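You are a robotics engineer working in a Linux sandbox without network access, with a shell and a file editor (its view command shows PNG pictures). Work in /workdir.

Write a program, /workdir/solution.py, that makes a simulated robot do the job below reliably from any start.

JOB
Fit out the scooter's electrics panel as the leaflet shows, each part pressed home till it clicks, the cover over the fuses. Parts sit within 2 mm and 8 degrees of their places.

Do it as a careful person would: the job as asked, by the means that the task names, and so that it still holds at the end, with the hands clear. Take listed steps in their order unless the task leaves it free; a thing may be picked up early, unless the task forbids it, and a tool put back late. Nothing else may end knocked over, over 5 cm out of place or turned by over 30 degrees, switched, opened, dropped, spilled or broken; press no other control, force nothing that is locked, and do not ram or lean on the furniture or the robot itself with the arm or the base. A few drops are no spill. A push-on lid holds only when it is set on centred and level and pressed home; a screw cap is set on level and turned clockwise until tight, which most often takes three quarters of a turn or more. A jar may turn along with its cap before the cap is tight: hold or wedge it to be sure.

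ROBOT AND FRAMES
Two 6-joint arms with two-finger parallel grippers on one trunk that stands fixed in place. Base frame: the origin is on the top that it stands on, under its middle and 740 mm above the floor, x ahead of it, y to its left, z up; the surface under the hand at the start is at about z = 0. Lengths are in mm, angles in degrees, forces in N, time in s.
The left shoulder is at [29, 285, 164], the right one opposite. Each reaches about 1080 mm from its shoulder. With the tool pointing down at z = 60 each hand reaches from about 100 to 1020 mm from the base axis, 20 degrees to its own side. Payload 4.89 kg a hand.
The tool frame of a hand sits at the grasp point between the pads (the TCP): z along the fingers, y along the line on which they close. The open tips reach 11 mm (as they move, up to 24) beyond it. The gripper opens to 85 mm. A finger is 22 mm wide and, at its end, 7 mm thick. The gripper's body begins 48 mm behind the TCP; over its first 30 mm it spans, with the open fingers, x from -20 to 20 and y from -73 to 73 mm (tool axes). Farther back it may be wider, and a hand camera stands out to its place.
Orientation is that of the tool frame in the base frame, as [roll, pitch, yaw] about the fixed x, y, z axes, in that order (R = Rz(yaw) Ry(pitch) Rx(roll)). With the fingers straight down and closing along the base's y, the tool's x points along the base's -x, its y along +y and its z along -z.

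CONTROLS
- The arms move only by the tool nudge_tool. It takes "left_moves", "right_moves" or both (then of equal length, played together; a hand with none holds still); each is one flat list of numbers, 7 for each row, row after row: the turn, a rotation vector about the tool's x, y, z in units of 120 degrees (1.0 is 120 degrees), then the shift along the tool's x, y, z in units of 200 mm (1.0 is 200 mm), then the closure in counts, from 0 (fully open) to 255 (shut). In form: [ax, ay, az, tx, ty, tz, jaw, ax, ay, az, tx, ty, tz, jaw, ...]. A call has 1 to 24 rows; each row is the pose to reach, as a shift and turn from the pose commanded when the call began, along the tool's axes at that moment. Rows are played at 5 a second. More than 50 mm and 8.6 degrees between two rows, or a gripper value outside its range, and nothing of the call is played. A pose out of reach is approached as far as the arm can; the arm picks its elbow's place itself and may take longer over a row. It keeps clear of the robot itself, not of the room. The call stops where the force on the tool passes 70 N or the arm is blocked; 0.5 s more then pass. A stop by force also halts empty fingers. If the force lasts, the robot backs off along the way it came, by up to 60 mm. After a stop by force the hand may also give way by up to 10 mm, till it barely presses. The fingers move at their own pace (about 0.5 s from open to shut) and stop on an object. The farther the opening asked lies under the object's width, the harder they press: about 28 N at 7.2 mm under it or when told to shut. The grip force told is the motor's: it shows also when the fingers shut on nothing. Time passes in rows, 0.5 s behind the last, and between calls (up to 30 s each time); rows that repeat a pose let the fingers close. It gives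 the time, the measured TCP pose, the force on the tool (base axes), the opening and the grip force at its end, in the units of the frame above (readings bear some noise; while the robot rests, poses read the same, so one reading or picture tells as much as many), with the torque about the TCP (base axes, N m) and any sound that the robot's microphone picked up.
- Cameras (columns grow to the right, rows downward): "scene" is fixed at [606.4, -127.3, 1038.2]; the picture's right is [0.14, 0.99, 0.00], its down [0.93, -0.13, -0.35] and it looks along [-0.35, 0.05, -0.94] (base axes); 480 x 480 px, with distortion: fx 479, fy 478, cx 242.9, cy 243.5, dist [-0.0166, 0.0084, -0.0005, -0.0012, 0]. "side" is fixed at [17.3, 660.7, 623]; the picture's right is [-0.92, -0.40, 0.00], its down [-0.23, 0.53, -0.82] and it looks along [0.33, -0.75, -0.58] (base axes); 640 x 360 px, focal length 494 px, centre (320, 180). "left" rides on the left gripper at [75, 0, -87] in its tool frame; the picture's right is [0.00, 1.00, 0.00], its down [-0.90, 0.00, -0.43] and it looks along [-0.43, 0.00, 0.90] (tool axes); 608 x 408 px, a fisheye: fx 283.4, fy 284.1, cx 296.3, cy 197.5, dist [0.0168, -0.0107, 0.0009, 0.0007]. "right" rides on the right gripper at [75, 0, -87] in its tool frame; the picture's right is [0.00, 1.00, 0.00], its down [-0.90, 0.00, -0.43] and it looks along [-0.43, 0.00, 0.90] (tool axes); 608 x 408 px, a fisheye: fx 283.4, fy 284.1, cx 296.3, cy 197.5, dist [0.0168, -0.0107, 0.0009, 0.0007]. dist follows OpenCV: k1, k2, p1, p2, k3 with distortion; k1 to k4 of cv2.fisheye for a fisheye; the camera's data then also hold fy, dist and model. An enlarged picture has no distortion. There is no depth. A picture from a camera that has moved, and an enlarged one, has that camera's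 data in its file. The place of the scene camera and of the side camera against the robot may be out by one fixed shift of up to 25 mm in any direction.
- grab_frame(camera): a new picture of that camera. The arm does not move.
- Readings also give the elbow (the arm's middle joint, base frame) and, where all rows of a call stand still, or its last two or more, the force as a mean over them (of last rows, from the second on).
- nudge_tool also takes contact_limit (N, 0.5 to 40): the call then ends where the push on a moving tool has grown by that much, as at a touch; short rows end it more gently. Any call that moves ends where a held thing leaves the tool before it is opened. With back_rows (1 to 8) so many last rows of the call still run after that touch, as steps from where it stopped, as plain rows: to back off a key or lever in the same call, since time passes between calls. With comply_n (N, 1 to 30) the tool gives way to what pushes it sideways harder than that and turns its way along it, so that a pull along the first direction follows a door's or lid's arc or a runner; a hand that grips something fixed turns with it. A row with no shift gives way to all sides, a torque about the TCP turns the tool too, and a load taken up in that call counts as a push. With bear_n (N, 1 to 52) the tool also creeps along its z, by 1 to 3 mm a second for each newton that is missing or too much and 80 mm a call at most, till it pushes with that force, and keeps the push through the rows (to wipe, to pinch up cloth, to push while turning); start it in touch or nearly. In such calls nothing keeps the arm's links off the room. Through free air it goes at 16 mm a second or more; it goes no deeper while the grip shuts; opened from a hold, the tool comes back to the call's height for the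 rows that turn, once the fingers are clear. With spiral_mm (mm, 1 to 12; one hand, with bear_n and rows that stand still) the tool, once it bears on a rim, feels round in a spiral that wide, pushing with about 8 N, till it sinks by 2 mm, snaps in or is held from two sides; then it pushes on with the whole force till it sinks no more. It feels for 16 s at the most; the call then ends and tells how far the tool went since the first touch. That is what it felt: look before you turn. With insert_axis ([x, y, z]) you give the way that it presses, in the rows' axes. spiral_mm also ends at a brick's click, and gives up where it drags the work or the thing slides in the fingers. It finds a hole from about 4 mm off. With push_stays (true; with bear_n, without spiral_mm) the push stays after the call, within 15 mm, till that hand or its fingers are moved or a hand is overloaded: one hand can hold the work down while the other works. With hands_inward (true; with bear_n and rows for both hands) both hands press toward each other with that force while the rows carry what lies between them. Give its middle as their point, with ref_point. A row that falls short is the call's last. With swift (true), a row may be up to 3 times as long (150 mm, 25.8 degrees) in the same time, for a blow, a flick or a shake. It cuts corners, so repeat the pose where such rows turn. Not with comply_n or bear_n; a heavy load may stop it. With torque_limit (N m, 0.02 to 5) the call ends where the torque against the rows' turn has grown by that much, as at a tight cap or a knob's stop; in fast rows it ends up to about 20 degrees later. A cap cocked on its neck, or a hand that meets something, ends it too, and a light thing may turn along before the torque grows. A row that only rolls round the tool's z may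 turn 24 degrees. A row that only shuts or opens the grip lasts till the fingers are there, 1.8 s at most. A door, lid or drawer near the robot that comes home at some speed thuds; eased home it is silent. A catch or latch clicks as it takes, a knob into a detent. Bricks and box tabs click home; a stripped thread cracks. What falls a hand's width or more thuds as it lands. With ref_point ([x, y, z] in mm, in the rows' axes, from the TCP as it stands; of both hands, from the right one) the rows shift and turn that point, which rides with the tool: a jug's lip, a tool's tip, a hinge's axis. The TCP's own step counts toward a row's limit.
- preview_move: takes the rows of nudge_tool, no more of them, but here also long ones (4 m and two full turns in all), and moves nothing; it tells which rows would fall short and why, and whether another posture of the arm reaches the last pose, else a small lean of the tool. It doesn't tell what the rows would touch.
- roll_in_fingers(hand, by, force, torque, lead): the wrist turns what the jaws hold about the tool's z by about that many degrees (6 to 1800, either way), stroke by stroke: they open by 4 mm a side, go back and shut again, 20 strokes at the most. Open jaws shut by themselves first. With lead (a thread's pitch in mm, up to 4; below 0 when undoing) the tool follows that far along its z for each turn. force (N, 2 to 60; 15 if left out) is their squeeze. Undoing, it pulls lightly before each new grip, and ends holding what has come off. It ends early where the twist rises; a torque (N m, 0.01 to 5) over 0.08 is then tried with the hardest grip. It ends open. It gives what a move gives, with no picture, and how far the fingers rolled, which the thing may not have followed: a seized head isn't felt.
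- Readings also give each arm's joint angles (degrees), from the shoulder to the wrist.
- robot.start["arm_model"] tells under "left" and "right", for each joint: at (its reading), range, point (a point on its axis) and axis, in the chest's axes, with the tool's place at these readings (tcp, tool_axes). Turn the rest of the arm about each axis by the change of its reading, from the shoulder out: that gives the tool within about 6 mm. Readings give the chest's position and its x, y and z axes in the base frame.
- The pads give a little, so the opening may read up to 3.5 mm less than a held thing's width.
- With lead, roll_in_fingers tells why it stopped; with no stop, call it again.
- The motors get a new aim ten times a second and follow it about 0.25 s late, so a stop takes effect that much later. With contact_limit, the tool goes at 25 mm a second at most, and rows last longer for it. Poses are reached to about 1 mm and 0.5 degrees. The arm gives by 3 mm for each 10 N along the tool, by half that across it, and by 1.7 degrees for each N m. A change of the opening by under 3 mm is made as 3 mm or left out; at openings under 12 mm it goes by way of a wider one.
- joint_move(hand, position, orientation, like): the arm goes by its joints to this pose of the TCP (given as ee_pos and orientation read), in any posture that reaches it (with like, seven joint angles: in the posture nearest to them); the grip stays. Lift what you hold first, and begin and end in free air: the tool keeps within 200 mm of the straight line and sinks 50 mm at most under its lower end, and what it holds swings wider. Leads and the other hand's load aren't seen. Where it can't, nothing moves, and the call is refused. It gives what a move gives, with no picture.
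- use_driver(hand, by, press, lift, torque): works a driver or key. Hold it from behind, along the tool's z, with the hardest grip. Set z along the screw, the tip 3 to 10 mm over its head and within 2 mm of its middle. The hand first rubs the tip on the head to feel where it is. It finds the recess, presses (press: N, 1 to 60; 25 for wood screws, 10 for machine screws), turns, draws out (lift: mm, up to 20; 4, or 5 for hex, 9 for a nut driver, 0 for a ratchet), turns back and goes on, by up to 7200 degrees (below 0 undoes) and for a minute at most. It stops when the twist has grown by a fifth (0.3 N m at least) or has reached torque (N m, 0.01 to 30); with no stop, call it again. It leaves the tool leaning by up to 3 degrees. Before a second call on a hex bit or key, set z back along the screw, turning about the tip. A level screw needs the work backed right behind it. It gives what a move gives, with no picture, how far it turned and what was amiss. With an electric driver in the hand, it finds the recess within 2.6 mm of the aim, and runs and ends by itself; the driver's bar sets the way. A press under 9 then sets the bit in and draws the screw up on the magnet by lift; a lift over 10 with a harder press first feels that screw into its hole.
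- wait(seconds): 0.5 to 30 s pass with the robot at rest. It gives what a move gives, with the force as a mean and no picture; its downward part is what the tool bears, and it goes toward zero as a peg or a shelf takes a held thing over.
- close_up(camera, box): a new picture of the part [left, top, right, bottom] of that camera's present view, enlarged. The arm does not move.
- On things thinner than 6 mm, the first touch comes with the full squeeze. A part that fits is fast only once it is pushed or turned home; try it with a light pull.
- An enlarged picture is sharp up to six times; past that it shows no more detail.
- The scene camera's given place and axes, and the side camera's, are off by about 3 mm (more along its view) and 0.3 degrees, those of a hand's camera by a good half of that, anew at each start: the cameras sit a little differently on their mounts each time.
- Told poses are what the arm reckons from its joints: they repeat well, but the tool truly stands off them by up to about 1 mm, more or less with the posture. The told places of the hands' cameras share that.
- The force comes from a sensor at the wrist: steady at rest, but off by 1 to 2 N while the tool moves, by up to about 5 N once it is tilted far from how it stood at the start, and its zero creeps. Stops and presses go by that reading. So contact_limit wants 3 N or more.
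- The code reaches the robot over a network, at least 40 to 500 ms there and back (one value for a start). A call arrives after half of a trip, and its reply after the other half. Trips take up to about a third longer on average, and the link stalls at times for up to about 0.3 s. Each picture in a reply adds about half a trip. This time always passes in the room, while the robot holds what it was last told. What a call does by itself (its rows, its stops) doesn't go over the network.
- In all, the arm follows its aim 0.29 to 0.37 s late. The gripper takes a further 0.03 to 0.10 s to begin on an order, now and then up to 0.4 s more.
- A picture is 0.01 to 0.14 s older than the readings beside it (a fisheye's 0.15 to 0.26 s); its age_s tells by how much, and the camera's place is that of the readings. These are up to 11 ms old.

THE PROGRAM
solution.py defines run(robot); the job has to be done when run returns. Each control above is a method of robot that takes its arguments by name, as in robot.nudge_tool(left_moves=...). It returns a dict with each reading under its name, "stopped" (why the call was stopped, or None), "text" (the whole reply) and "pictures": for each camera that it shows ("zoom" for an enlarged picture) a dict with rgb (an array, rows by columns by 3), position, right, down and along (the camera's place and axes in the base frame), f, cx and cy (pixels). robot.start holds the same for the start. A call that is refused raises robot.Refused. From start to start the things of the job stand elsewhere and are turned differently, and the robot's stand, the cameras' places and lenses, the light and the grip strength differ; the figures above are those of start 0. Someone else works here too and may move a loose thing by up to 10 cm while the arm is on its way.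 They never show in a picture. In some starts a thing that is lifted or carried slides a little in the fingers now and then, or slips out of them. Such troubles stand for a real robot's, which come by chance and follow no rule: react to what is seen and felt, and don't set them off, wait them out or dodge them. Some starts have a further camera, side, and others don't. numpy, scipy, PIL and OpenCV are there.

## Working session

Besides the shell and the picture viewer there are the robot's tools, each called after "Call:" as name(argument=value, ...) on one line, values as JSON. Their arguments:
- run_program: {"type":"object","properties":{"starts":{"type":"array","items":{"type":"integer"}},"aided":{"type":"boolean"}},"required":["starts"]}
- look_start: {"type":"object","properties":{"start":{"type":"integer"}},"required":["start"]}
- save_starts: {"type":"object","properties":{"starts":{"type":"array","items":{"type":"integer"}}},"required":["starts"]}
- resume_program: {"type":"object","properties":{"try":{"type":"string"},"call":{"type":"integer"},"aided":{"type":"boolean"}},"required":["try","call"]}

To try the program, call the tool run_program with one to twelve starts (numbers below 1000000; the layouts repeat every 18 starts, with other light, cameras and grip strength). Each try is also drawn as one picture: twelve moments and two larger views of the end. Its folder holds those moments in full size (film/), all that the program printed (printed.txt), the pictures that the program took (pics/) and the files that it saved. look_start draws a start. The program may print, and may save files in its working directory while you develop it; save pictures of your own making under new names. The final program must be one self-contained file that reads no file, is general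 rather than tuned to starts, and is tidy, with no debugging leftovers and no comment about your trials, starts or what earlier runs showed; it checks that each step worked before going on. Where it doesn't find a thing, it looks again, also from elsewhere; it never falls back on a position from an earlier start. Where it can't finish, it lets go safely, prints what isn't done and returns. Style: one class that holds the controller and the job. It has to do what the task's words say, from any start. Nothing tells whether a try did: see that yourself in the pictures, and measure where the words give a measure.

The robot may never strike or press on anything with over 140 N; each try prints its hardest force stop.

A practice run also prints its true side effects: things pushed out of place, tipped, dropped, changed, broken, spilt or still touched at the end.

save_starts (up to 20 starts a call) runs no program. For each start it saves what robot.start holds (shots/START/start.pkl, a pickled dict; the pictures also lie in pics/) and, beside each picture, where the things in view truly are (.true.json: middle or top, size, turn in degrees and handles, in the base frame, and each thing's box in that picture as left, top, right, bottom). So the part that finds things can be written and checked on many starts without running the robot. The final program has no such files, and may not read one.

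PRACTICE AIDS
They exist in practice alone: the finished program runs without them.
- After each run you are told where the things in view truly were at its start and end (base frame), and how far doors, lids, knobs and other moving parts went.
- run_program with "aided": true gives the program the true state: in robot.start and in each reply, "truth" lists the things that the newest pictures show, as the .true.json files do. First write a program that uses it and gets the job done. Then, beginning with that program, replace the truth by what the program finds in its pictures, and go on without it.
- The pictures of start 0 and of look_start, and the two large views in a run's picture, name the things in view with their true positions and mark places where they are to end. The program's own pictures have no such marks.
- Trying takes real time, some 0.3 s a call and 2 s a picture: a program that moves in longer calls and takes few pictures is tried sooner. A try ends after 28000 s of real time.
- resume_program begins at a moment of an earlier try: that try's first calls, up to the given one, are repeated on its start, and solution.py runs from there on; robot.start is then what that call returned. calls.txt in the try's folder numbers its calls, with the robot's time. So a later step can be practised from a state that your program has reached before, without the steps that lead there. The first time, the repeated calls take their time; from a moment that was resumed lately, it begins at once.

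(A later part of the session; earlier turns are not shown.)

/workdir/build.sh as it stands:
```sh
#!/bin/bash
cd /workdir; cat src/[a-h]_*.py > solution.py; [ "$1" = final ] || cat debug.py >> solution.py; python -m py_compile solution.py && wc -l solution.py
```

```bash
cd /workdir && cat src/g_look.py
```

```text
    # ------------------------------------------------------------ looking

    def view(self, hand, picture):
        """The camera is placed by the tool that it rides on, since its told place strays with the arm's posture."""
        view, tool = view_of(picture), self.tool(hand)
        view.pose[:3, 3] = apply(tool, CAMERA - self.mounts[hand])
        view.blinds = hand_blinds(tool, self.opening(hand))
        return view

    def look(self, hand):
        return self.view(hand, self.call("grab_frame", camera=hand)["pictures"][hand])

    def zoom(self, hand, point, radius):
        lens = self.lenses[hand]
        lens.pose = self.tool(hand) @ MOUNT
        size, half = np.array(lens.rgb.shape[1::-1]), min(max(51.0, radius * scale_at(lens, point)), 200.0)
        middle = np.clip(project(lens, point), half, size - half)
        frame = [*map(float, middle - half), *map(float, middle + half)]
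        return self.view(hand, self.call("close_up", camera=hand, box=frame)["pictures"]["zoom"])

    def calibrate(self, hand):
        """Finds from the open pads how far the hand's camera sits off its told place."""
        tool, pads = self.tool(hand), [pad_lines(self.opening(hand))]
        view = self.zoom(hand, tool[:3, 3], 62)
        view.blinds, starts = [], itertools.product((-2.5, 0, 2.5), (-1, 1), (-2.5, 0, 2.5))
        best = max((fit([view], pads, tool @ shift(*start), [3, 3, 3, 0, 0, 0], tool, reach=2) for start in starts),
                   key=lambda found: found.score)
        if best.score > 0.6:
            self.mounts[hand] += (inverse(tool) @ best.pose)[:3, 3]

    def bulk(self, hand):
        """What stands between a hand's camera and the table, besides its own fingers."""
        things = POST + limb_obstacles(self.arms[OTHER[hand]], self.joints(OTHER[hand]))
        return things + [piece for side, arm in self.arms.items() for piece in trunk_obstacles(arm, self.joints(side))]

    def table_chart(self, hand, view, **extent):
        """A chart of what a view shows of the table, as far as its bounds are known."""
        chart = chart_of(view, grown(self.bulk(hand), 2), **extent)
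        chart.seen &= chart.steep
        chart.table = self.table_tones[hand] if hand in self.table_tones else table_tone(chart)
        if self.edges:
            x, y, (ahead, left, right) = chart.points[..., 0], chart.points[..., 1], np.subtract(self.edges, 10)
            chart.seen &= (x > 20) & (x < ahead) & (y < left) & (-y < right) & ~shadow(chart, self.tall_things, 6)
        return chart

    def survey(self):
        """Finds the panel, the leaflet, the fuse block and the table's edges, and then the parts."""
        for hand in SIDE:
            self.rise(hand, max(350 - self.tool(hand)[2, 3], 0))
        views, charts = [], []
        for aside in (0, -70, 70):
            for hand, station in STATIONS:
                self.travel(hand, shift(aside) @ station)
                if not self.mounts[hand].any():
                    self.calibrate(hand)
                views.append(self.look(hand))
                charts.append(self.table_chart(hand, views[-1]))
                self.table_tones[hand] = charts[-1].table
            guesses = faces(charts, "grey", shift(z=PANEL_TOP), 2 * PANEL[0].half[:2],
                            pose_grid(range(200, 560, 15), range(-300, 301, 15), range(-90, 90, 12)))
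            panel = fixture(views, PANEL, itertools.islice(guesses, 2), (0, 180))
            if panel.score > 0.4:
                break
        else:
            raise Setback("the panel is not to be seen")
        self.panel = panel.pose
        for chart in charts:
            chart.seen &= ~shadow(chart, placed(self.panel, PANEL_BULK), 2)
        leaflet = next(faces(charts, "white", SHEET_LEAN @ shift(z=100) @ turn("y", 90), (200, 420),
                             pose_grid(range(380, 760, 12), range(-360, 361, 15), range(-30, 31, 10))))
        sheet = fixture(views, [SHEET], [leaflet @ SHEET_LEAN])
        self.leaflet = sheet.pose @ inverse(SHEET_LEAN) if sheet.score > 0.4 else leaflet
        self.tall_things = leaflet_obstacles(self.leaflet)
        for chart in charts:
            chart.seen &= ~shadow(chart, self.tall_things + placed(self.leaflet @ SHEET_LEAN, [SHEET]), 8)
        self.edges = table_edges(charts)
        guesses = faces(charts, "brown", shift(z=5), 2 * BLOCK[0].half[:2],
                        pose_grid(range(140, 600, 12), range(-500, 501, 20), range(-90, 90, 15)))
        blocks = [fixture(views, BLOCK, [guess]) for guess in itertools.islice(guesses, 4)]
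        self.block = blocks[np.argmax([block.score - 0.03 * rank for rank, block in enumerate(blocks)])].pose
        for hand, station in reversed(STATIONS):
            if len(self.loose) < len(PARTS):
                with contextlib.suppress(Setback):
                    self.travel(hand, station)
                    self.scan(hand, self.look(hand))

    def examine(self, hand, point, radius, without):
        """An enlarged view of a place and its chart; the known things, but for one part, are marked in both."""
        view = self.zoom(hand, point, radius)
        chart = chart_of(view, self.tall_things, footprint(view.pose[:3, 3], point), (radius + 50,) * 2, 1.0)
        others = [thing for thing in self.flat_things(without) + self.bulk(hand)
                  if np.linalg.norm(thing[0][:2, 3] - point[:2]) < radius + 100 + np.linalg.norm(thing[1]) + thing[2]]
        chart.table = view.table = self.table_tones[hand]
        chart.known = shadow(chart, others, 2)
        view.blinds += grown(others, -3) + self.tall_things
        return view, chart

    def scan(self, hand, view):
        """Looks for parts on the table where none is known to lie, and forgets those that have gone."""
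        chart = self.table_chart(hand, view)
        self.eyes.append(chart.eye)
        for name, found in list(self.loose.items()):
            place = shadow(chart, placed(found.pose, PARTS[name].solids[:1]))
            if place.any() and colour_mask(chart, "table")[place].mean() > 0.9:
                self.leads[name] = self.loose.pop(name).pose[:3, 3]
        for name, part in PARTS.items():
            names = [other for other in family_of(name) if other not in self.fitted]
            if names[:1] == [name]:
                colour = part.solids[0].colour
                mask, sizes = colour_mask(chart, colour), (6, 90) if colour in HUES else (10, 200)
                for _ in range(2 * len(names) + 1):
                    for point, radius in blobs(chart, mask & ~shadow(chart, self.flat_things(), 3), *sizes)[:1]:
                        if not self.identify(hand, names, point, radius):
                            mask &= np.linalg.norm(chart.points - point, axis=2) > radius + 2

    def identify(self, hand, names, point, radius):
        """Notes the part, out of some, that lies at a patch of the table. Tells whether there is one."""
        view, chart = self.examine(hand, point, min(radius, 75) + 22, None)
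        ranges = {name: np.clip(radius + 6 - np.median(PARTS[name].solids[0].half), 9, 36) for name in names}
        sightings = {name: recognise(view, chart, PARTS[name], point, ranges[name]) for name in names}
        name = max(sightings, key=lambda name: sightings[name].score)
        found = sightings[name]
        fixtures = stacked(placed(self.panel, PANEL_BULK) + placed(self.block, BLOCK))
        if found.score < 0.5 or found.share < 0.6 or box_gaps(found.pose, hull_of(PARTS[name]), fixtures).min() < -5:
            if found.score > 0.3 and name not in self.loose:
                self.leads.setdefault(name, point)
            return False
        if name in self.loose and self.loose[name].score > found.score:
            return False
        found.pose = squared(view, PARTS[name], found.pose)
        found.sure = found.score > 0.8 and PARTS[name].kind == "fuse"
        self.loose[name] = found
        return True

    def decoys(self, name):
        """The label on the panel that has a part's colour."""
        return placed(self.panel, [label for label in LABELS if label.colour == PARTS[name].solids[0].colour])

    def suspects(self, hand, view, name):
        """Points where a part may lie that is not found on the bare table: on or against the other things."""
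        body, eye = PARTS[name].solids[0], view.pose[:3, 3]
        chart, things = self.table_chart(hand, view, middle=eye, half=(260, 260), cell=1.0), self.flat_things()
        mask, sizes = colour_mask(chart, body.colour, VIVID) & ~shadow(chart, self.decoys(name), 2), (3, 25)
        if body.colour not in HUES:
            on_top = [thing for thing in things if thing[0][2, 3] > PANEL_TOP]
            top = chart.seen & shadow(chart, widened(placed(self.panel, [PANEL_FACE]), -4)) & ~shadow(chart, on_top, 3)
            light = chart.tones[..., 0] - np.median(chart.tones[top, 0] if top.any() else 0)
            mask, sizes = mask & ~shadow(chart, things, 4) | top & (np.abs(light) > 0.28), (8, 130)
        for point, _ in blobs(chart, mask, *sizes):
            ray = np.linspace(footprint(eye, point, 100), point, 101)
            gaps = ball_gaps(np.pad(ray, ((0, 0), (0, 1))), stacked(TABLE + things)).min(axis=0)
            yield ray[np.argmax(gaps < body.half.min())]

    def locate(self, name, point):
        """Looks from above and from two sides for a part that lies on other things or leans on them."""
        part, views, sights = PARTS[name], [], STRAIGHT_DOWN
        slants = np.array([(turn("z", yaw) @ turn("y", 150))[:3, 2] for yaw in range(0, 360, 30)])
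        for _ in range(3):
            if lookout := self.viewpoint(point, 190, sights, name):
                self.travel(*lookout, OPEN)
                views.append(self.examine(lookout[0], point, np.linalg.norm(part.solids[0].half) + 33, name)[0])
                slants = slants[slants[:, :2] @ unit(point - views[-1].pose[:3, 3])[:2] < 0.06]
            sights = slants
        if len(views) < 2:
            return Record(score=0.0)
        found = pinpoint(views, part, point, self.decoys(name), stacked(TABLE + self.flat_things(name, -1.5, RIMS)))
        found.sure = True
        return found

    def viewpoint(self, point, distance, sights=STRAIGHT_DOWN, name=None):
        """A hand and a pose with a clear view of a point along one of `sights`, best from where none has looked yet."""
        room, options, low_things = self.room(), [], self.flat_things(name, -1.5)
        for hand, yaw, tilt in itertools.product(SIDE, range(0, 360, 30), (-35, -10, 5, 20, 35)):
            sight = apply(turn("z", yaw) @ turn("y", tilt) @ DOWN, unit([-0.15, 0, 1]))
            eye = point - distance * sight
            tool = camera_pose(eye, yaw, tilt)
            cost = self.crowding(hand, tool, finger_sweep(OPEN, 0), room) + self.dislike(hand, tool)
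            if cost < np.inf and not hidden(point[None], eye, self.tall_things + POST + self.trunks(hand, tool))[0]:
                cost += (np.abs(arm_joints(self.arms[hand], tool) - self.joints(hand)).max() / 200
                         + 4 * np.linalg.norm(sights - sight, axis=1).min() + overreach(hand, point))
                cost += 3 * hidden(point + offsets_within(7, 7), eye, low_things).mean() * bool(name)
                options.append((cost + sum(np.linalg.norm(eye - old) < 30 for old in self.eyes), hand, tool))
        return min(options, key=lambda option: option[0])[1:] if options else None

    def trunks(self, hand, tool):
        """The bases and upper arms of both sides while one hand is at a pose."""
        return [piece for side, arm in self.arms.items()
                for piece in trunk_obstacles(arm, arm_joints(arm, tool if side == hand else PARK[side]))]

    def lookouts(self, name):
        """Yields the places from which to look for a part, the likeliest first."""
        over_things = [apply(self.panel, [0, 65, 10]), apply(self.panel, [0, -65, 10]), apply(self.block, [0, 0, 10])]
        for place in [*over_things, *STATIONS, *itertools.product((180, 480), (0, -280, 280, -480, 480), [10])]:
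            if name in self.leads:
                yield self.viewpoint(np.array([*self.leads.pop(name)[:2], 10.0]), 290)
            yield self.viewpoint(np.array(place, float), 310) if len(place) == 3 else place

    def find(self, name):
        """Searches for a part. A doubtful sighting is taken only once further looks have shown nothing better."""
        tried, best = [], Record(score=0.0)
        for count, (hand, pose) in enumerate(filter(None, self.lookouts(name))):
            enough = max(0.58 - 0.03 * count, 0.45)
            with contextlib.suppress(Setback):
                self.travel(hand, pose, OPEN)
                view = self.look(hand)
                self.scan(hand, view)
                for point in list(itertools.islice(self.suspects(hand, view, name), 3)):
                    new = all(np.linalg.norm(point[:2] - old[:2]) > 15 for old in tried)
                    if new and name not in self.loose and best.score < enough:
                        tried.append(point)
                        best = max(best, self.locate(name, point), key=lambda found: found.score)
            if name in self.loose or best.score > enough:
                self.loose.setdefault(name, best)
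                return
        raise Lost("it is not to be seen")

    def inspect(self, name):
        """Makes sure from close by which way round a part lies: from straight above, or at a slant for the cover."""
        part, pose = PARTS[name], self.loose[name].pose
        middle, sights = middle_of(part, pose), STRAIGHT_DOWN
        if part.kind == "cover":
            sights = np.array([(turn("z", bearing(pose[:3, 1])) @ turn("x", tilt))[:3, 2] for tilt in (153, 207)])
        if lookout := self.viewpoint(middle, 200, sights, name):
            self.travel(*lookout, OPEN)
            self.eyes.append(apply(lookout[1], CAMERA))
            del self.loose[name]
            rivals = [other for other in family_of(name) if other not in self.fitted]
            self.identify(lookout[0], rivals, middle, part.solids[0].half.max() + 10)
            if name not in self.loose:
                self.leads[name] = middle
                raise Setback("it is not where it was")
        self.loose[name].sure = True
        doubtful = self.missed.count(name) > 1 or self.loose[name].score < 0.55
        if doubtful and (found := self.locate(name, middle)).score > 0.45:
            self.loose[name] = found

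    def track(self, hand, name):
        """Measures, from just above it, where a part lies now."""
        part, known = PARTS[name], self.loose[name].pose
        middle, plain = middle_of(part, known), lies_plainly(part, known)
        view, chart = self.examine(hand, middle, np.linalg.norm(part.solids[0].half) + 22, name)
        poses = [about(middle, turn("z", yaw)) @ known for yaw in (0, -4, 4)]
        guesses = [known, *sweep([view], part.solids, poses, 7 if plain else 3, 0.8)]
        if plain:
            found = max((rested(view, chart, part, pose) for pose in guesses),
                        key=lambda found: found.score + found.edges)
            there = max(found.score, found.edges) > 0.5
        else:
            found = max((fit([view], part.solids, pose, [1.5, 1.5, 0, 0, 0, 3], reach=1.5) for pose in guesses),
                        key=lambda found: found.score)
            found.pose, there = found.pose if found.share > 0.4 else known, found.score > 0.35 or found.share < 0.4
        if not there:
            self.missed.append(name)
            self.shunned.append((hand, self.tool(hand)))
            self.leads[name] = self.loose.pop(name).pose[:3, 3]
            raise Setback("it is not where it was")
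        found.pose, found.sure = squared(view, part, found.pose), True
        self.loose[name] = found

    def measure_hold(self):
        """Finds how the held part sits in the fingers, where it may have slid or swung. Tells whether it could."""
        hold, tool = self.hold, self.tool(self.hold.hand)
        part, pose = PARTS[hold.name], tool @ hold.pose
        body, middle, across = part.solids[0], middle_of(part, pose), tool[:3, 1]
        view = self.zoom(hold.hand, middle, np.linalg.norm(body.half) + 16)
        aside = unit(np.cross(across, middle - view.pose[:3, 3]))
        axes = pose_of(np.array([aside, across, np.cross(aside, across)]).T)
        if part.kind == "fuse":
            # A fuse is too small to show how far off it is or how it has swung.
            starts, spread = [shift(*slide * aside) @ pose for slide in (0, -3, 3)], [2, 1, 0.25, 0.3, 0.5, 0.3]
        else:
            starts = [shift(*apply(axes, [slide, 0, depth])) @ about(middle, spin(pitch * across)) @ pose
                      for slide in (0, -4, 4, -8, 8) for depth in (0, 3) for pitch in (0, -10, 10)]
            starts += lookalikes(part, squared(view, part, pose))
            spread = [2, 1, 3, 0.3, 1.5, 0.3]

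        def merit(found):
            moved = np.linalg.norm(middle_of(part, found.pose) - middle)
            swung = np.degrees(np.linalg.norm(np.cross(found.pose[:3, 2], pose[:3, 2])))
            turned = swung if body.round else apart(found.pose, pose)[1]
            return found.score + 0.05 * (found is stayed) - min(0.1, 0.025 * max(moved - 1.5, 0)) - 0.01 * turned

        stayed = fit([view], part.solids, pose, [0.5, 0.5, 0.25, 0.3, 0.3, 0.3], axes, reach=1)
        found = max(stayed, *(fit([view], part.solids, start, spread, axes) for start in starts), key=merit)
        if found.score > 0.45:
            hold.pose = inverse(tool) @ squared(view, part, found.pose)
        return found.score > 0.45

    def measure_panel(self):
        """The panel's pose as the holding hand sees it, which is truest for the arm's posture of the moment."""
        part, pose = PARTS[self.hold.name], self.tool(self.hold.hand) @ self.hold.pose
        view = self.zoom(self.hold.hand, middle_of(part, pose) - [0, 0, 15], 75)
        blinds = placed(pose, part.solids) + [thing for name, seat in self.fitted.items()
                                              for thing in placed(self.panel @ seat, hull_of(PARTS[name]))]
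        found = max((fit([view], PANEL, shift(x, y) @ self.panel, [3, 3, 0.7, 0, 0, 0.6], blinds=blinds)
                     for x, y in ((0, 0), (-2, -2), (-2, 2), (2, -2), (2, 2))), key=lambda found: found.score)
        return found.pose if found.score > 0.3 else self.panel

    def seen_in_seat(self, hand, name, least):
        """Tells whether a part shows in its seat with a score of `least`, or else is out of sight."""
        part, pose = PARTS[name], self.panel @ self.fitted[name]
        view, _ = self.examine(hand, middle_of(part, pose), np.linalg.norm(part.solids[0].half) + 16, name)
        found = fit([view], hull_of(part)[:1] if part.kind == "fuse" else part.solids, pose, [2, 2, 1, 0, 0, 2])
        return found.share < 0.3 or found.score > least
```

```bash
cd /workdir && cat src/h_work.py; cat debug.py; cat st.py
```

```text
    # ------------------------------------------------------------ handling

    def approach(self, name):
        """Brings open fingers over a part. Gives the way to take it, or None where there is none."""
        for _ in range(4):
            plan = self.plan_pick(name)
            if plan is None:
                return None
            self.travel(plan.hand, shift(z=HOVER) @ plan.tool, plan.grasp.width + plan.slack)
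            self.track(plan.hand, name)
            fresh = self.pick_option(name, plan.hand, plan.grasp, self.loose[name].pose, self.room(name))
            if fresh.cost < plan.cost + 3 and np.less(apart(fresh.tool, plan.tool), 15).all():
                fresh.direct = plan.direct
                return fresh
        raise Setback("it lies otherwise than it seemed")

    def pick(self, name, plan):
        """Grips the part under the open fingers, checks its width between them, and lifts it."""
        hand, width = plan.hand, plan.grasp.width
        self.jaws[hand] = width + plan.slack
        self.glide(hand, shift(z=HOVER - 5) @ plan.tool)
        self.loose[name].sure = False
        self.glide(hand, shift(z=5) @ plan.tool, contact_limit=7)
        self.settle(hand, plan.tool, contact_limit=7)
        self.set_jaws(hand, 0)
        self.leads[name] = self.loose.pop(name).pose[:3, 3]
        if not -4 < self.opening(hand) - width < 2:
            self.shunned.append((hand, plan.tool))
            self.set_jaws(hand, width + plan.slack)
            raise Setback("the fingers did not shut on it")
        missed = (inverse(self.tool(hand)) @ plan.tool)[:3, 3] * [1, 0, 1]
        self.hold = Record(name=name, hand=hand, pose=shift(*missed) @ plan.held, width=width, direct=plan.direct,
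                           plan=plan)
        self.rise(hand, HOVER)
        self.measure_hold()

    def touch(self, hand, tool, beyond):
        """Lowers the shut finger tips to a pose and `beyond` it, till they meet something."""
        self.shunned.append((hand, tool))
        self.settle(hand, shift(z=9) @ tool, contact_limit=7)
        self.play(hand, [shift(z=height) @ tool for height in range(7, -beyond - 1, -1)], contact_limit=4)

    def drag(self, name):
        """Pushes or draws a part that the fingers cannot get round into the open."""
        plan = self.plan_drag(name)
        if plan is None:
            del self.loose[name]
            raise Lost("the fingers cannot get at it")
        hand = plan.hand
        self.travel(hand, shift(z=HOVER) @ plan.tool, 0)
        self.leads[name] = self.loose.pop(name).pose[:3, 3] + plan.way
        try:
            self.touch(hand, plan.tool, 5 if plan.on_top else 0)
        except Setback:
            self.missed.append(name)
            raise
        here = shift(z=-2.4 if plan.on_top else 1.3 * bool(self.now["stopped"])) @ self.tool(hand)
        shares = [0, *np.linspace(0, 1, 12), 1, 1 - 2 / np.linalg.norm(plan.stroke)]
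        self.play(hand, [shift(*share * plan.stroke) @ here for share in shares], contact_limit=20)
        self.rise(hand, HOVER)

    def seat_under(self, name):
        """The seat in which a part stands though it is not known to be fitted, or None."""
        for seat in seats_of(PARTS[name]):
            off = inverse(self.panel @ seat) @ self.loose[name].pose
            turned = apart(off, np.eye(4))[1] if not PARTS[name].solids[0].round else 0
            if np.hypot(*off[:2, 3]) < 3.5 and off[2, 3] < 6.5 and off[2, 2] > 0.97 and turned < 15:
                return seat
        return None

    def push_home(self, name, seat):
        """Presses a part that stands in its seat home with the shut finger tips. Tells whether it is home then."""
        room, fingers = self.room(name), finger_sweep(0, 0)
        options = [(cost + self.dislike(hand, tool) + self.crowding(hand, tool, fingers, room)
                    + self.crowding(hand, shift(z=HOVER) @ tool, fingers, room)
                    + np.dot(apart(self.tool(hand), tool), (0.001, 0.003)), hand, tool)
                   for cost, tool in fingertip_poses(PARTS[name], self.panel @ seat) if cost < 1.1 for hand in SIDE]
        cost, hand, goal = min(options, key=lambda option: option[0])
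        if cost > SHUNNED_COST:
            return False
        self.travel(hand, shift(z=HOVER) @ goal, 0)
        self.touch(hand, shift(z=2) @ goal, 5)
        home = self.press(hand, goal) or abs(self.tool(hand)[2, 3] - goal[2, 3]) < 2
        self.rise(hand, HOVER)
        return home

    def let_go(self, slack):
        hand, self.hold = self.hold.hand, None
        self.set_jaws(hand, self.opening(hand) + slack)
        self.rise(hand, HOVER)

    def lay_down(self):
        """Lays the held part where the next grip can seat it, or else where it was."""
        hold, room, part = self.hold, self.room(), PARTS[self.hold.name]
        rests = self.good_rests(hold.name, self.tool(hold.hand)[:3, 3], room)
        rest = self.rest_option(hold.name, hold.hand, hold.pose, hold.width, rests, room)
        if rest.cost == np.inf:
            rest = Record(pose=hold.plan.tool @ hold.plan.held, slack=hold.plan.slack)
        self.travel(hold.hand, shift(z=HOVER) @ rest.pose @ inverse(hold.pose))
        sure = self.measure_hold() and part.kind == "fuse" and abs(rest.pose[2, 2]) < 0.5
        goal = rest.pose @ inverse(hold.pose)
        self.glide(hold.hand, shift(z=28) @ goal)
        self.play(hold.hand, [shift(z=z) @ goal for z in (23, 18, 13, 8, 5, *np.arange(3, -16, -1.2))], contact_limit=5)
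        self.loose[hold.name] = Record(pose=rest.pose, score=0.5, sure=sure)
        self.regripped.append(hold.name)
        self.shunned.append((hold.hand, goal))
        self.let_go(rest.slack)

    def press(self, hand, goal):
        """Pushes down to a pose and past it till something clicks, and eases off again. Tells whether it clicked."""
        free, force, self.clicked = np.array(self.now[hand + "_wrist_force"]), np.zeros(3), False
        for step in (max(self.tool(hand)[2, 3] - goal[2, 3] - 5, 2), 4.5, *[3] * 6):
            here, way = self.tool(hand), np.array([*np.clip(0.2 * force[:2], -1, 1), -step])
            reply = self.play(hand, [shift(*share * way) @ here for share in (0.34, 0.67, 1, 1)])
            force, off = self.now[hand + "_wrist_force"] - free, self.tool(hand)[:3, 3] - goal[:3, 3]
            if (self.clicked or reply["stopped"] or off[2] < -3 or np.hypot(*off[:2]) > 4
                    or force[2] > np.interp(off[2], (3.5, 6.5), (36, 13))):
                break
        self.play(hand, [shift(*0.15 * force[:2], max(force[2] - 2, 0) / 3.5) @ self.tool(hand)] * 2)
        return self.clicked

    def insert(self, seat):
        """Plugs the held part in; where it does not go in, tries beside that place."""
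        hold, hand, part = self.hold, self.hold.hand, PARTS[self.hold.name]
        goal = self.panel @ seat.pose @ inverse(hold.pose)
        hold.direct = False
        self.travel(hand, shift(z=SEAT_HOVER) @ goal)
        for along, across, twist in TRIES:
            if twist and not part.solids[0].round:
                continue
            doubtful = not self.measure_hold() and any((along, across, twist))
            slid = np.linalg.norm(middle_of(part, hold.pose) - middle_of(part, hold.plan.held))
            seated = shift(z=2.5) @ self.panel @ seat.pose @ inverse(hold.pose)
            barred = slid > 3 and self.crowding(hand, seated, finger_sweep(hold.width, 0), self.room()) == np.inf
            if doubtful or barred or slid > 13 or abs(self.opening(hand) - hold.width) > 4:
                raise Setback("it has shifted in the fingers")
            panel, stride = self.measure_panel(), 0.75 if part.kind == "fuse" else 1.0
            aside = apply(turn("z", bearing(self.tool(hand)[:3, 1])), [across, along, 0]) * stride
            goal = shift(*aside) @ panel @ seat.pose @ turn("z", twist) @ inverse(hold.pose)
            self.settle(hand, shift(z=SOCKET_DEPTH + 4) @ goal, contact_limit=7)
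            if self.press(hand, goal):
                self.fitted[hold.name] = seat.pose
                self.panel = shift(*(panel @ seat.pose - self.panel @ seat.pose)[:2, 3] / 3) @ self.panel
                self.let_go(seat.slack)
                if not self.seen_in_seat(hand, hold.name, 0.2):
                    self.unseat(hold.name)
                    raise Setback("it has not stayed in its seat")
                return
            self.rise(hand, 10)
            self.glide(hand, shift(z=SEAT_HOVER) @ goal)
        self.shunned.append((hand, goal))
        raise Setback("it does not click home")

    def unseat(self, name):
        """Notes that a fitted part has come out."""
        self.leads[name] = (self.panel @ self.fitted.pop(name))[:3, 3]

    def check_seat(self, name):
        """Looks whether a fitted part is still in its seat."""
        if lookout := self.viewpoint(middle_of(PARTS[name], self.panel @ self.fitted[name]), 200, name=name):
            self.travel(*lookout, OPEN)
            if not self.seen_in_seat(lookout[0], name, 0.4):
                self.unseat(name)

    def review(self):
        """Finds out which fitted part was heard to come out: by looking, or else by pressing each one home anew."""
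        self.popped = False
        names = [name for name in self.fitted if PARTS[name].kind != "fuse" or "fuse cover" not in self.fitted]
        for name in names:
            self.check_seat(name)
        if all(name in self.fitted for name in names):
            for name in names:
                if not self.push_home(name, self.fitted[name]):
                    self.unseat(name)

    def firm_up(self, name):
        """Presses a fitted part down with the finger tips, since it clicks a little short of its stop."""
        self.firm.append(name)
        self.shunned = []
        if not self.push_home(name, self.fitted[name]):
            self.check_seat(name)

    def recover(self):
        """Lifts a hand that has got stuck low down."""
        for hand in SIDE:
            if self.tool(hand)[2, 3] < 75:
                with contextlib.suppress(Setback):
                    self.rise(hand, 35)

    # ------------------------------------------------------------ the job

    def advance(self, name):
        """Takes the next step with a part."""
        hold = self.hold
        if hold:
            seat = self.seat_option(hold.name, hold.hand, hold.pose, hold.width, self.room())
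            if hold.name == name and hold.direct and seat.cost < np.inf:
                self.insert(seat)
            else:
                self.lay_down()
        elif self.popped:
            self.review()
        elif PARTS[name].kind == "cover" and (proud := [other for other in self.fitted if other not in self.firm]):
            self.firm_up(proud[0])
        elif name not in self.loose:
            self.find(name)
        elif not self.loose[name].sure:
            self.inspect(name)
        elif (seat := self.seat_under(name)) is not None and self.push_home(name, seat):
            del self.loose[name]
            self.fitted[name] = seat
        elif plan := self.approach(name):
            self.pick(name, plan)
        else:
            self.drag(name)

    def fit_part(self, name):
        """Works on a part till it is fitted or lost, another has come out, or no step leads any further."""
        self.shunned, self.regripped, standstills, before = [], [], 0, set(self.fitted)
        for _ in range(45):
            began = self.now["t"]
            try:
                self.advance(name)
            except (Setback, ValueError, cv2.error) as setback:  # The latter two: a picture with nothing to measure.
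                print(f"{name}: {setback}")
                self.recover()
                standstills += self.now["t"] == began
                if isinstance(setback, Lost) or standstills > 10:
                    return
            if set(self.fitted) != before and not self.popped:
                return

    def stand_down(self):
        """Puts away what is still held and takes both hands clear."""
        for _ in range(4):
            try:
                if self.hold:
                    self.lay_down()
                for hand in SIDE:
                    self.travel(hand, PARK[hand])
                return
            except Setback:
                self.recover()

    def run(self):
        """Surveys the table, fits the parts in the leaflet's order, and tells what is left undone."""
        try:
            self.survey()
        except Setback as setback:
            print(f"Nothing is done: {setback}.")
            return
        failures = dict.fromkeys(PARTS, 0)
        for _ in range(4 * len(PARTS)):
            due = [name for name in PARTS if name not in self.fitted]
            if any(PARTS[name].kind == "fuse" for name in due):
                due = [name for name in due if PARTS[name].kind != "cover"]
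            # The leaflet's order is left only for a part that has failed three times; it gets one more turn at the end.
            name = min(due, key=lambda name: max(failures[name], 2), default=None)
            if name is None or failures[name] > 3:
                break
            self.fit_part(name)
            failures[name] += name not in self.fitted
        self.stand_down()
        for name in PARTS:
            if name not in self.fitted:
                print(f"Not done: the {name} is not fitted.")


def run(robot):
    PanelJob(robot).run()


# ================= development logging (not part of the final program)
import os, pickle, re, time, traceback
np.set_printoptions(precision=2, suppress=True, linewidth=200, legacy='1.25')
LOG = open('log.txt', 'w'); COUNT = [0, 0]; JOB = [None]
def log(*a): _print('[%d %.0f]' % (COUNT[1], JOB[0].now['t']), re.sub(r'array|\s+(?=[\s\]])|(?<=\[)\s+', '', ' '.join(map(str, a))) if a[0] != 'CRASH' else a[1], file=LOG, flush=True)
def tilt_of(T): return round(np.degrees(np.arccos(min(1, -T[2, 2]))))
def snap(v, items, tag):
    im = v.rgb[..., ::-1].copy()
    for solids, pose, bl in items:
        if pose is not None:
            for p in outline(v, solids, pose, bl).pixels: cv2.circle(im, tuple(np.round(p * 16).astype(int)), 14, (0, 255, 0), -1, cv2.LINE_AA, 4)
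    cv2.imwrite('d%03d_%s.jpg' % (COUNT[1], tag.replace(' ', '_')), im)
def keep(s): pickle.dump({k: v for k, v in vars(s).items() if k not in ('robot', 'last', 'lenses', 'now')} | {'now': {k: v for k, v in s.now.items() if k != 'pictures'}}, open('s%03d.pkl' % COUNT[1], 'wb'))
def wrap(name):
    def deco(f):
        old = getattr(PanelJob, name); setattr(PanelJob, name, lambda s, *a, **k: f(s, lambda *b, **c: old(s, *b, **c), *a, **k))
    return deco
@wrap('call')
def _(s, old, control, **k):
    JOB[0] = s; COUNT[1] += 1; r = old(control, **k)
    extra = [l for l in r['text'].split('\n') if not l.startswith(('left', 'right', 't:', 'chest'))]
    if control == 'preview_move' or r.get('stopped') or any('heard' in l for l in extra): log('  reply', r.get('stopped'), [l for l in extra if 'heard' in l or not r.get('stopped')])
    if getattr(s, 'verbose', 0) and control == 'nudge_tool':
        h = 'left' if 'left_moves' in k else 'right'; log('    ', np.array(r[h + '_ee_pos']), 'F', np.array(r[h + '_wrist_force']), 'op', r[h + '_opening'])
    return r
@wrap('view')
def _(s, old, hand, p):
    v = s.last = old(hand, p); v.tool = s.tool(hand); v.hand = hand; v.opening = s.opening(hand)
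    pickle.dump(Record(**{**vars(v), 'rgb': cv2.imencode('.png', v.rgb)[1]}), open('v%03d.pkl' % COUNT[1], 'wb')); return v
@wrap('calibrate')
def _(s, old, hand): old(hand); log('mount', hand, s.mounts[hand])
@wrap('survey')
def _(s, old):
    old(); log('SURVEY panel', s.panel[:3, 3], round(bearing(s.panel[:3, 0]), 2), 'block', s.block[:2, 3], 'leaf', s.tall_things[0][0][:3, 3], 'edges', np.array(s.edges), 'missing', [n for n in PARTS if n not in s.loose])
_recognise = recognise; SEEN = []
def recognise(view, chart, part, *a, **k):
    r = _recognise(view, chart, part, *a, **k); SEEN.append(([n for n, p in PARTS.items() if p is part][0], r)); return r
_fit = fit; FITS = [None]
def fit(*a, **k): FITS[0] = _fit(*a, **k); return FITS[0]
@wrap('identify')
def _(s, old, hand, names, point, radius, *a):
    SEEN.clear(); ok = old(hand, names, point, radius, *a); R = sorted(SEEN, key=lambda x: -x[1].score); n, r = R[0]
    log('identify', ok, point[:2].round(), round(radius), [(m, round(x.score, 2)) for m, x in R[:2]], r.pose is not None and (r.pose[:3, 3].round(1), r.pose[2, 2].round(1), round(r.share, 2)))
    snap(s.last, [(PARTS[n].solids, r.pose, ())], 'id ' + n); return ok
@wrap('advance')
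def _(s, old, name): keep(s); old(name)
@wrap('inspect')
def _(s, old, name):
    P = s.loose[name].pose; old(name); log('inspected', name, np.array(apart(P, s.loose[name].pose)))
@wrap('find')
def _(s, old, name): log('FIND', name); old(name)
@wrap('route')
def _(s, old, hand, goal):
    t = time.process_time(); r = old(hand, goal); t = time.process_time() - t
    if t > 2: log('slow route %.1fs' % t, len(r))
    return r
@wrap('plan_pick')
def _(s, old, name):
    t = time.process_time(); p = old(name)
    log('PLAN', name, p and (p.hand, 'direct' if p.direct else 'relay', 'tilt', tilt_of(p.tool), 'camera', 'top' if p.tool[2, 0] > 0 else 'low', 'w', float(p.grasp.width), 'slack', p.slack, round(p.total, 1)), '%.1fs' % (time.process_time() - t)); return p
@wrap('track')
def _(s, old, hand, name):
    P = s.loose[name].pose
    try: old(hand, name)
    except Setback:
        log('track FAILED'); snap(s.last, [(PARTS[name].solids, P, ())], 'gone ' + name); raise
    r = s.loose[name]; log('track', r.pose[:3, 3], 'moved', np.array(apart(P, r.pose)), 'score %.2f edges %.2f' % (r.score, getattr(r, 'edges', -1)), 'up', r.pose[2, :3]); snap(s.last, [(PARTS[name].solids, r.pose, ())], 'at ' + name)
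@wrap('set_jaws')
def _(s, old, hand, o):
    old(hand, o)
    if o == 0: log('shut', s.opening(hand), s.now[hand + '_grip_force'], 'F', np.array(s.now[hand + '_wrist_force']))
@wrap('measure_hold')
def _(s, old, *a, **k):
    H = s.hold.pose; ok = old(*a, **k); c = PARTS[s.hold.name].solids[0].centre
    r = _fit([s.last], PARTS[s.hold.name].solids, s.tool(s.hold.hand) @ s.hold.pose, [0] * 6, reach=1)
    log('hold', apply(s.hold.pose, c) - apply(H, c), rotation_vector(s.hold.pose @ inverse(H)), 'score %.2f share %.2f' % (r.score, r.share), 'tilt', tilt_of(s.tool(s.hold.hand)), 'camera', 'top' if s.tool(s.hold.hand)[2, 0] > 0 else 'low')
    snap(s.last, [(PARTS[s.hold.name].solids, s.tool(s.hold.hand) @ s.hold.pose, ())], 'hold ' + s.hold.name); return ok
@wrap('measure_panel')
def _(s, old):
    P = old(); log('panel off', P[:3, 3] - s.panel[:3, 3], round(bearing(P[:3, 0]), 2))
    snap(s.last, [(PARTS[s.hold.name].solids, s.tool(s.hold.hand) @ s.hold.pose, ()), (PANEL, P, ())], 'panel ' + s.hold.name)
    return P
@wrap('seen_in_seat')
def _(s, old, hand, name, least):
    r = old(hand, name, least); f = FITS[0]; log('SEAT', name, r, 'score %.2f share %.2f' % (f.score, f.share), 'off', (inverse(s.panel @ s.fitted[name]) @ f.pose)[:3, 3])
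    snap(s.last, [(PARTS[name].solids, f.pose, ())], 'seat ' + name); return r
@wrap('press')
def _(s, old, hand, goal, *a, **k):
    log('press to', goal[:3, 3], 'F', np.array(s.now[hand + '_wrist_force'])); s.verbose = 1
    try: r = old(hand, goal, *a, **k)
    finally: s.verbose = 0
    log('PRESSED', s.hold and s.hold.name, r); return r
@wrap('drag')
def _(s, old, name):
    log('DRAG', name, s.loose[name].pose[:3, 3]); s.verbose = 1
    try: old(name)
    finally: s.verbose = 0
@wrap('lay_down')
def _(s, old, *a):
    n = s.hold.name; old(*a); log('laid', n, s.loose[n].pose[:3, 3] if n in s.loose else None)
_pinpoint = pinpoint
def pinpoint(views, part, point, *a):
    t = time.process_time(); r = _pinpoint(views, part, point, *a); s = JOB[0]; name = [n for n, p in PARTS.items() if p is part][0]
    tr = [x for x in s.now.get('truth', []) if x.get('name') == name]; lo, hi = bounds(part.solids); mid = apply(r.pose, (lo + hi) / 2)
    log('PINPOINT', name, 'asked', point.round(), 'at', mid.round(1), 'panel', apply(inverse(s.panel), mid).round(), 'up', r.pose[2, :3], 'score %.2f edges %.2f share %.2f' % (r.score, r.edges, r.share), tr and ('TRUE', tr[0]['centre'], tr[0]['tilt']), '%.0fs' % (time.process_time() - t))
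    for k, v in enumerate(views): snap(v, [(part.solids, r.pose, ())], 'pin%d %s' % (k, name))
    pickle.dump(dict(views=[Record(**{**{k: x for k, x in vars(v).items() if k != 'tones'}, 'rgb': cv2.imencode('.png', v.rgb)[1]}) for v in views], name=name, point=point, args=a, truth=tr), open('p%03d.pkl' % COUNT[1], 'wb')); keep(s)
    return r
@wrap('push_home')
def _(s, old, name, seat): log('PUSH HOME', name); r = old(name, seat); log('home', r); return r
@wrap('plan_drag')
def _(s, old, name):
    t = time.process_time(); p = old(name); log('drag plan', p and (p.hand, 'top' if p.on_top else 'side', 'tilt', tilt_of(p.tool), 'way', p.way, 'cost %.1f total %.1f' % (p.cost, p.total)), '%.0fs' % (time.process_time() - t)); return p
@wrap('review')
def _(s, old): log('REVIEW'); old(); log('reviewed', list(s.fitted))
_print = print
def print(*a, **k):
    log('!!', *a); _print(*a, **k)
_run = run
def run(robot):
    try: _run(robot)
    except Exception: log('CRASH', traceback.format_exc()); _print('CRASH', traceback.format_exc()[-600:])
    log('END cpu %.0f' % time.process_time())
import sys,re,glob
for d in sys.argv[1:]:
    out=[];tilt=None;n=0
    for l in open(d+'/log.txt'):
        m=re.search(r'hold .* tilt (\d+) camera (\w)',l)
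        if m: tilt=m.group(1)+m.group(2)
        m=re.search(r'PRESSED (\w\w\w).* (True|False)',l)
        if m:
            n+=1
            if m.group(2)=='True': out.append('%s%s%s'%(m.group(1),tilt,'' if n==1 else ':%d'%n)); n=0
        if '!!' in l:
            t='!'+l.split(': ')[-1].strip()[:22]+'!'+('(%d tries)'%n if n else ''); n=0
            if not out or out[-1]!=t: out.append(t)
    print(d.split('/')[-1],' '.join(out))
```

```bash
cd /workdir && ./build.sh
```

```text
2169 solution.py
```

Call:
run_program(starts=[528,529,530,531])

```text
start 528: the program ran to its end; ended at 1399 s after 713 calls; force stops 0; side effects: none; picture: runs/033_start528/film.png
truly, at the start (base frame, mm): starter relay middle [190.0, 127.0, 14.0], turned 11.0 degrees; lamp relay middle [129.0, 304.0, 14.0], turned 116.0 degrees; flasher relay middle [325.0, 281.0, 15.0], turned 3.0 degrees; ignition unit middle [357.0, -274.0, 15.0], turned 67.0 degrees; voltage regulator middle [440.0, -41.0, 16.0], turned 161.0 degrees; diode pack middle [466.0, 64.0, 8.0], turned -92.0 degrees; orange fuse middle [330.0, -353.0, 3.0], turned 10.0 degrees; red fuse middle [173.0, 5.0, 3.0], turned 128.0 degrees; blue fuse middle [423.0, -139.0, 3.0], turned 19.0 degrees; yellow fuse middle [366.0, -189.0, 3.0], turned 12.0 degrees; green fuse middle [266.0, -370.0, 3.0], turned -36.0 degrees; fuse cover middle [459.0, 320.0, 12.0], turned -83.0 degrees; leaflet middle [613.0, 23.0, 133.0], turned -93.0 degrees; fuse block middle [240.0, -240.0, 6.0], turned -90.0 degrees
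truly, at the end (base frame, mm): starter relay middle [355.0, 125.0, 42.0], turned -180.0 degrees; lamp relay middle [355.0, 70.0, 42.0], turned 0.0 degrees; flasher relay middle [355.0, 15.0, 44.0], turned 178.0 degrees; ignition unit middle [355.0, -55.0, 39.0], turned -90.0 degrees; voltage regulator middle [280.0, -62.0, 40.0], turned 90.0 degrees; diode pack middle [275.0, -5.0, 38.0], turned -90.0 degrees; orange fuse middle [275.0, 125.0, 33.0], turned 90.0 degrees; red fuse middle [275.0, 101.0, 33.0], turned 90.0 degrees; blue fuse middle [275.0, 77.0, 33.0], turned -90.0 degrees; yellow fuse middle [275.0, 53.0, 33.0], turned 90.0 degrees; green fuse middle [275.0, 29.0, 33.0], turned 90.0 degrees; fuse cover middle [275.0, 77.0, 36.0], turned 90.0 degrees
blue fuse: it has left the fingers
blue fuse: it has left the fingers

start 529: the program ran to its end; ended at 1600 s after 885 calls; force stops 0; side effects: none; picture: runs/033_start529/film.png
truly, at the start (base frame, mm): starter relay middle [462.0, 247.0, 14.0], turned 18.0 degrees; lamp relay middle [453.0, 410.0, 14.0], turned -120.0 degrees; flasher relay middle [158.0, 42.0, 15.0], turned 62.0 degrees; ignition unit middle [376.0, -210.0, 15.0], turned -6.0 degrees; voltage regulator middle [493.0, -241.0, 16.0], turned 12.0 degrees; diode pack middle [225.0, 295.0, 8.0], turned -65.0 degrees; orange fuse middle [287.0, -206.0, 3.0], turned 5.0 degrees; red fuse middle [284.0, -259.0, 3.0], turned 93.0 degrees; blue fuse middle [208.0, -149.0, 5.0], turned 74.0 degrees; yellow fuse middle [441.0, -156.0, 3.0], turned 101.0 degrees; green fuse middle [342.0, -379.0, 3.0], turned -105.0 degrees; fuse cover middle [310.0, 231.0, 12.0], turned -169.0 degrees; leaflet middle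 [638.0, 53.0, 133.0], turned -94.0 degrees
truly, at the end (base frame, mm): starter relay middle [405.0, 125.0, 42.0], turned 90.0 degrees; lamp relay middle [405.0, 70.0, 42.0], turned 180.0 degrees; flasher relay middle [405.0, 15.0, 44.0], turned 179.0 degrees; ignition unit middle [405.0, -55.0, 39.0], turned 90.0 degrees; voltage regulator middle [330.0, -62.0, 40.0], turned 90.0 degrees; diode pack middle [325.0, -5.0, 38.0], turned 89.0 degrees; orange fuse middle [325.0, 125.0, 33.0], turned 91.0 degrees; red fuse middle [325.0, 101.0, 33.0], turned 90.0 degrees; blue fuse middle [325.0, 77.0, 33.0], turned 90.0 degrees; yellow fuse middle [325.0, 53.0, 33.0], turned 90.0 degrees; green fuse middle [325.0, 29.0, 33.0], turned 90.0 degrees; fuse cover middle [325.0, 77.0, 36.0], turned -90.0 degrees
blue fuse: the fingers did not shut on it
blue fuse: the fingers did not shut on it
red fuse: it has left the fingers
red fuse: the fingers did not shut on it
red fuse: it has left the fingers
red fuse: it has shifted in the fingers
red fuse: it has left the fingers

start 530: the program ran to its end; ended at 1229 s after 665 calls; force stops 0; side effects: none; picture: runs/033_start530/film.png
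truly, at the start (base frame, mm): starter relay middle [106.0, -3.0, 14.0], turned -74.0 degrees; lamp relay middle [199.0, 14.0, 14.0], turned 144.0 degrees; flasher relay middle [640.0, 171.0, 15.0], turned 79.0 degrees; ignition unit middle [345.0, -278.0, 15.0], turned -144.0 degrees; voltage regulator middle [434.0, -227.0, 16.0], turned -97.0 degrees; diode pack middle [480.0, 219.0, 8.0], turned -95.0 degrees; orange fuse middle [428.0, -296.0, 3.0], turned -134.0 degrees; red fuse middle [360.0, -357.0, 3.0], turned -169.0 degrees; blue fuse middle [170.0, -70.0, 3.0], turned 69.0 degrees; yellow fuse middle [443.0, -76.0, 3.0], turned -16.0 degrees; green fuse middle [141.0, -274.0, 3.0], turned -23.0 degrees; fuse cover middle [111.0, 137.0, 12.0], turned 129.0 degrees; leaflet middle [602.0, -109.0, 133.0], turned -96.0 degrees
truly, at the end (base frame, mm): starter relay middle [355.0, 75.0, 42.0], turned -180.0 degrees; lamp relay middle [355.0, 20.0, 42.0], turned -180.0 degrees; flasher relay middle [355.0, -35.0, 44.0], turned -89.0 degrees; ignition unit middle [355.0, -105.0, 39.0], turned -90.0 degrees; voltage regulator middle [280.0, -112.0, 40.0], turned -90.0 degrees; diode pack middle [275.0, -55.0, 38.0], turned -90.0 degrees; orange fuse middle [275.0, 75.0, 33.0], turned 90.0 degrees; red fuse middle [275.0, 51.0, 33.0], turned 91.0 degrees; blue fuse middle [275.0, 27.0, 33.0], turned 90.0 degrees; yellow fuse middle [275.0, 3.0, 33.0], turned 90.0 degrees; green fuse middle [275.0, -21.0, 33.0], turned 90.0 degrees; fuse cover middle [275.0, 27.0, 36.0], turned -90.0 degrees
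lamp relay: it is not where it was

start 531: the program ran to its end; ended at 1532 s after 720 calls; force stops 0; side effects: none; picture: runs/033_start531/film.png
truly, at the start (base frame, mm): starter relay middle [211.0, 59.0, 14.0], turned -96.0 degrees; lamp relay middle [259.0, 301.0, 14.0], turned 8.0 degrees; flasher relay middle [153.0, 354.0, 15.0], turned -89.0 degrees; ignition unit middle [309.0, -174.0, 15.0], turned 173.0 degrees; voltage regulator middle [186.0, 144.0, 16.0], turned 91.0 degrees; diode pack middle [134.0, 80.0, 8.0], turned 165.0 degrees; orange fuse middle [421.0, -308.0, 3.0], turned -26.0 degrees; red fuse middle [84.0, -196.0, 3.0], turned -166.0 degrees; blue fuse middle [252.0, -350.0, 3.0], turned -109.0 degrees; yellow fuse middle [176.0, -140.0, 3.0], turned -84.0 degrees; green fuse middle [291.0, -316.0, 3.0], turned 86.0 degrees; fuse cover middle [386.0, 358.0, 12.0], turned -18.0 degrees; leaflet middle [549.0, 65.0, 133.0], turned -85.0 degrees
truly, at the end (base frame, mm): starter relay middle [355.0, 175.0, 42.0], turned 90.0 degrees; lamp relay middle [355.0, 120.0, 42.0], turned -90.0 degrees; flasher relay middle [355.0, 65.0, 44.0], turned -179.0 degrees; ignition unit middle [355.0, -5.0, 39.0], turned -90.0 degrees; voltage regulator middle [280.0, -12.0, 40.0], turned 90.0 degrees; diode pack middle [275.0, 45.0, 38.0], turned -90.0 degrees; orange fuse middle [275.0, 175.0, 33.0], turned -89.0 degrees; red fuse middle [275.0, 151.0, 33.0], turned 90.0 degrees; blue fuse middle [275.0, 127.0, 33.0], turned 90.0 degrees; yellow fuse middle [275.0, 103.0, 33.0], turned 90.0 degrees; green fuse middle [275.0, 79.0, 33.0], turned 90.0 degrees; fuse cover middle [275.0, 127.0, 36.0], turned -90.0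 degrees
voltage regulator: it has left the fingers
voltage regulator: it has left the fingers
orange fuse: it has left the fingers
```

```bash
cd /workdir; python st.py runs/033_start*; for d in runs/033_start*; do echo $d; grep -h "mount" $d/log.txt; done; grep -A1 -h "shut" runs/033_start530/log.txt | head -80
```

```text
033_start528 sta45l lam45l fla45l vol0l ign0t dio60l:2 gre30l yel30l !it has left the finger! blu30l red30l ora30l fus0l:12
033_start529 sta62l lam60t:2 fla45l vol0t ign0t dio30l gre30l yel30l !the fingers did not sh! blu30l !it has left the finger! !the fingers did not sh! !it has left the finger! !it has shifted in the !(2 tries) !it has left the finger! red30l ora30l fus1t:12
033_start530 sta45l !it is not where it was! lam44l fla45l vol0t ign1l dio59t gre30l yel30l blu30l red30l ora30l fus1t:12
033_start531 sta45t lam45l fla29l !it has left the finger! vol0t ign0l dio31l gre30l yel30l blu30l red30l !it has left the finger! ora30l fus0l:12
runs/033_start528
[5 9] mount left [-0.22 -0.47 -1.09]
[11 20] mount right [1.29 0.29 -0.5]
runs/033_start529
[5 8] mount left [2.07 -0.65 0.36]
[11 18] mount right [0.57 1.38 -0.75]
runs/033_start530
[5 9] mount left [-0.51 0.54 0.73]
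[11 19] mount right [0.41 0.54 -1.48]
runs/033_start531
[5 9] mount left [0.52 1.21 -0.96]
[11 22] mount right [-0.61 0.66 -1.06]
[41 81] shut 36.4 31.7 F [-0.5 0.5 0.3]
[43 82] hold [-0.15 -0.02 -0.02] [-0.06 -0.12 0.06] score 0.70 share 0.70 tilt 15 camera top
--
[61 120] shut 28.1 31.8 F [-0.2 0.3 -0.1]
[63 122] hold [0.06 0.02 0.07] [0.01 0.09 -0.] score 0.84 share 0.61 tilt 45 camera top
--
[100 190] shut 28.1 31.9 F [-1. 0.7 -0.4]
[102 192] hold [-0.64 0.03 0.29] [-0.09 -0.82 0.1] score 0.88 share 0.79 tilt 45 camera top
--
[131 251] shut 30.0 32.1 F [-0.1 0.1 -0.2]
[133 252] hold [-0.32 -0.19 0.43] [0.7 0.66 -0.37] score 0.84 share 0.77 tilt 15 camera low
--
[152 295] shut 29.6 31.9 F [-0.8 -0.1 -0.4]
[154 296] hold [0.17 -0.15 0.29] [-0.05 0.07 -0.05] score 0.74 share 0.66 tilt 45 camera top
--
[180 346] shut 46.0 31.6 F [0. 0. 0.2]
[182 348] hold [-0.47 -0.07 0.05] [-0.07 0.21 0.08] score 0.81 share 0.84 tilt 0 camera low
--
[209 387] shut 40.0 31.6 F [0.3 -0.1 1.]
[211 389] hold [-0.76 0.19 0.29] [-0.06 0.86 0.13] score 0.89 share 0.78 tilt 0 camera top
--
[237 430] shut 22.0 31.8 F [-1. 0.6 0.7]
[239 432] hold [-0.97 0.05 0.74] [-0. 0.73 0.] score 0.86 share 0.53 tilt 30 camera low
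--
[264 480] shut 18.8 31.7 F [-0.8 0.1 -0.7]
[266 481] hold [-0.28 -0.1 -0.17] [-0.01 -0.04 -0.01] score 0.96 share 0.78 tilt 45 camera low
--
[283 525] shut 18.8 31.7 F [1. 0.3 1.2]
[285 526] hold [0.24 -0.03 0.18] [-0.01 -0. 0.02] score 0.85 share 0.75 tilt 45 camera top
--
[300 562] shut 18.8 31.8 F [0.8 -3.7 0.9]
[302 563] hold [-0.03 -0.38 -0.03] [0.03 -0.01 -0.03] score 0.80 share 0.71 tilt 60 camera top
--
[323 610] shut 19.2 32.5 F [0.7 -0.6 0.7]
[325 611] hold [-0.04 -0.17 -0.03] [0.01 0.01 -0.03] score 0.90 share 0.76 tilt 0 camera top
--
[339 639] shut 18.8 32.0 F [1.2 -1. 1.7]
[341 640] hold [0.31 0.13 0.23] [-0.02 -0. 0.02] score 0.73 share 0.72 tilt 60 camera top
--
[363 680] shut 18.8 32.3 F [0.4 0.1 0.6]
[365 681] hold [-0.03 -0.12 0.02] [0.01 0.04 -0.02] score 0.83 share 0.76 tilt 0 camera top
--
[379 710] shut 18.8 31.8 F [1.3 0.5 -0.9]
[381 712] hold [0.11 -0.35 0.08] [0.04 -0. -0.03] score 0.91 share 0.72 tilt 60 camera top
--
[393 736] shut 18.8 31.5 F [1.4 0.5 -0.9]
[395 738] hold [0.03 0.12 0.02] [-0.02 -0. 0.02] score 0.89 share 0.72 tilt 60 camera top
--
[409 769] shut 18.8 31.7 F [1. -2.3 1.]
[411 770] hold [0.19 0.09 0.13] [-0.02 -0.01 0.03] score 0.85 share 0.72 tilt 60 camera top
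--
[433 813] shut 18.8 31.7 F [0.5 -0.5 0.4]
[435 815] hold [-0.26 0.11 -0.15] [-0.01 0.05 0.02] score 0.85 share 0.76 tilt 0 camera low
--
[449 841] shut 18.8 31.6 F [1.7 1.7 1.8]
[451 843] hold [-0.01 0.11 -0.01] [-0. 0.01 -0.] score 0.90 share 0.72 tilt 60 camera top
--
[471 882] shut 18.8 31.7 F [0.3 0. 0.8]
[473 884] hold [-0.29 0.14 -0.18] [-0.01 0.03 0.02] score 0.89 share 0.76 tilt 0 camera low
--
[487 913] shut 18.8 31.7 F [1.2 -1. -0.6]
[489 915] hold [0.35 -0.07 0.26] [0. 0. 0.] score 0.89 share 0.72 tilt 60 camera top
--
[502 938] shut 0.0 25.8 F [0.9 -0.7 0.4]
[507 948]  reply stopped in row 13 (right hand): the force on the tool changed by as much as was asked; the commanded pose now lies on the row's line, as far along as the tool got []
--
[646 1198] shut 32.8 31.9 F [0.1 0.1 0.4]
[648 1200] hold [0.08 0.15 0.91] [0.01 -0.54 -0.13] score 0.86 share 0.69 tilt 0 camera low
```

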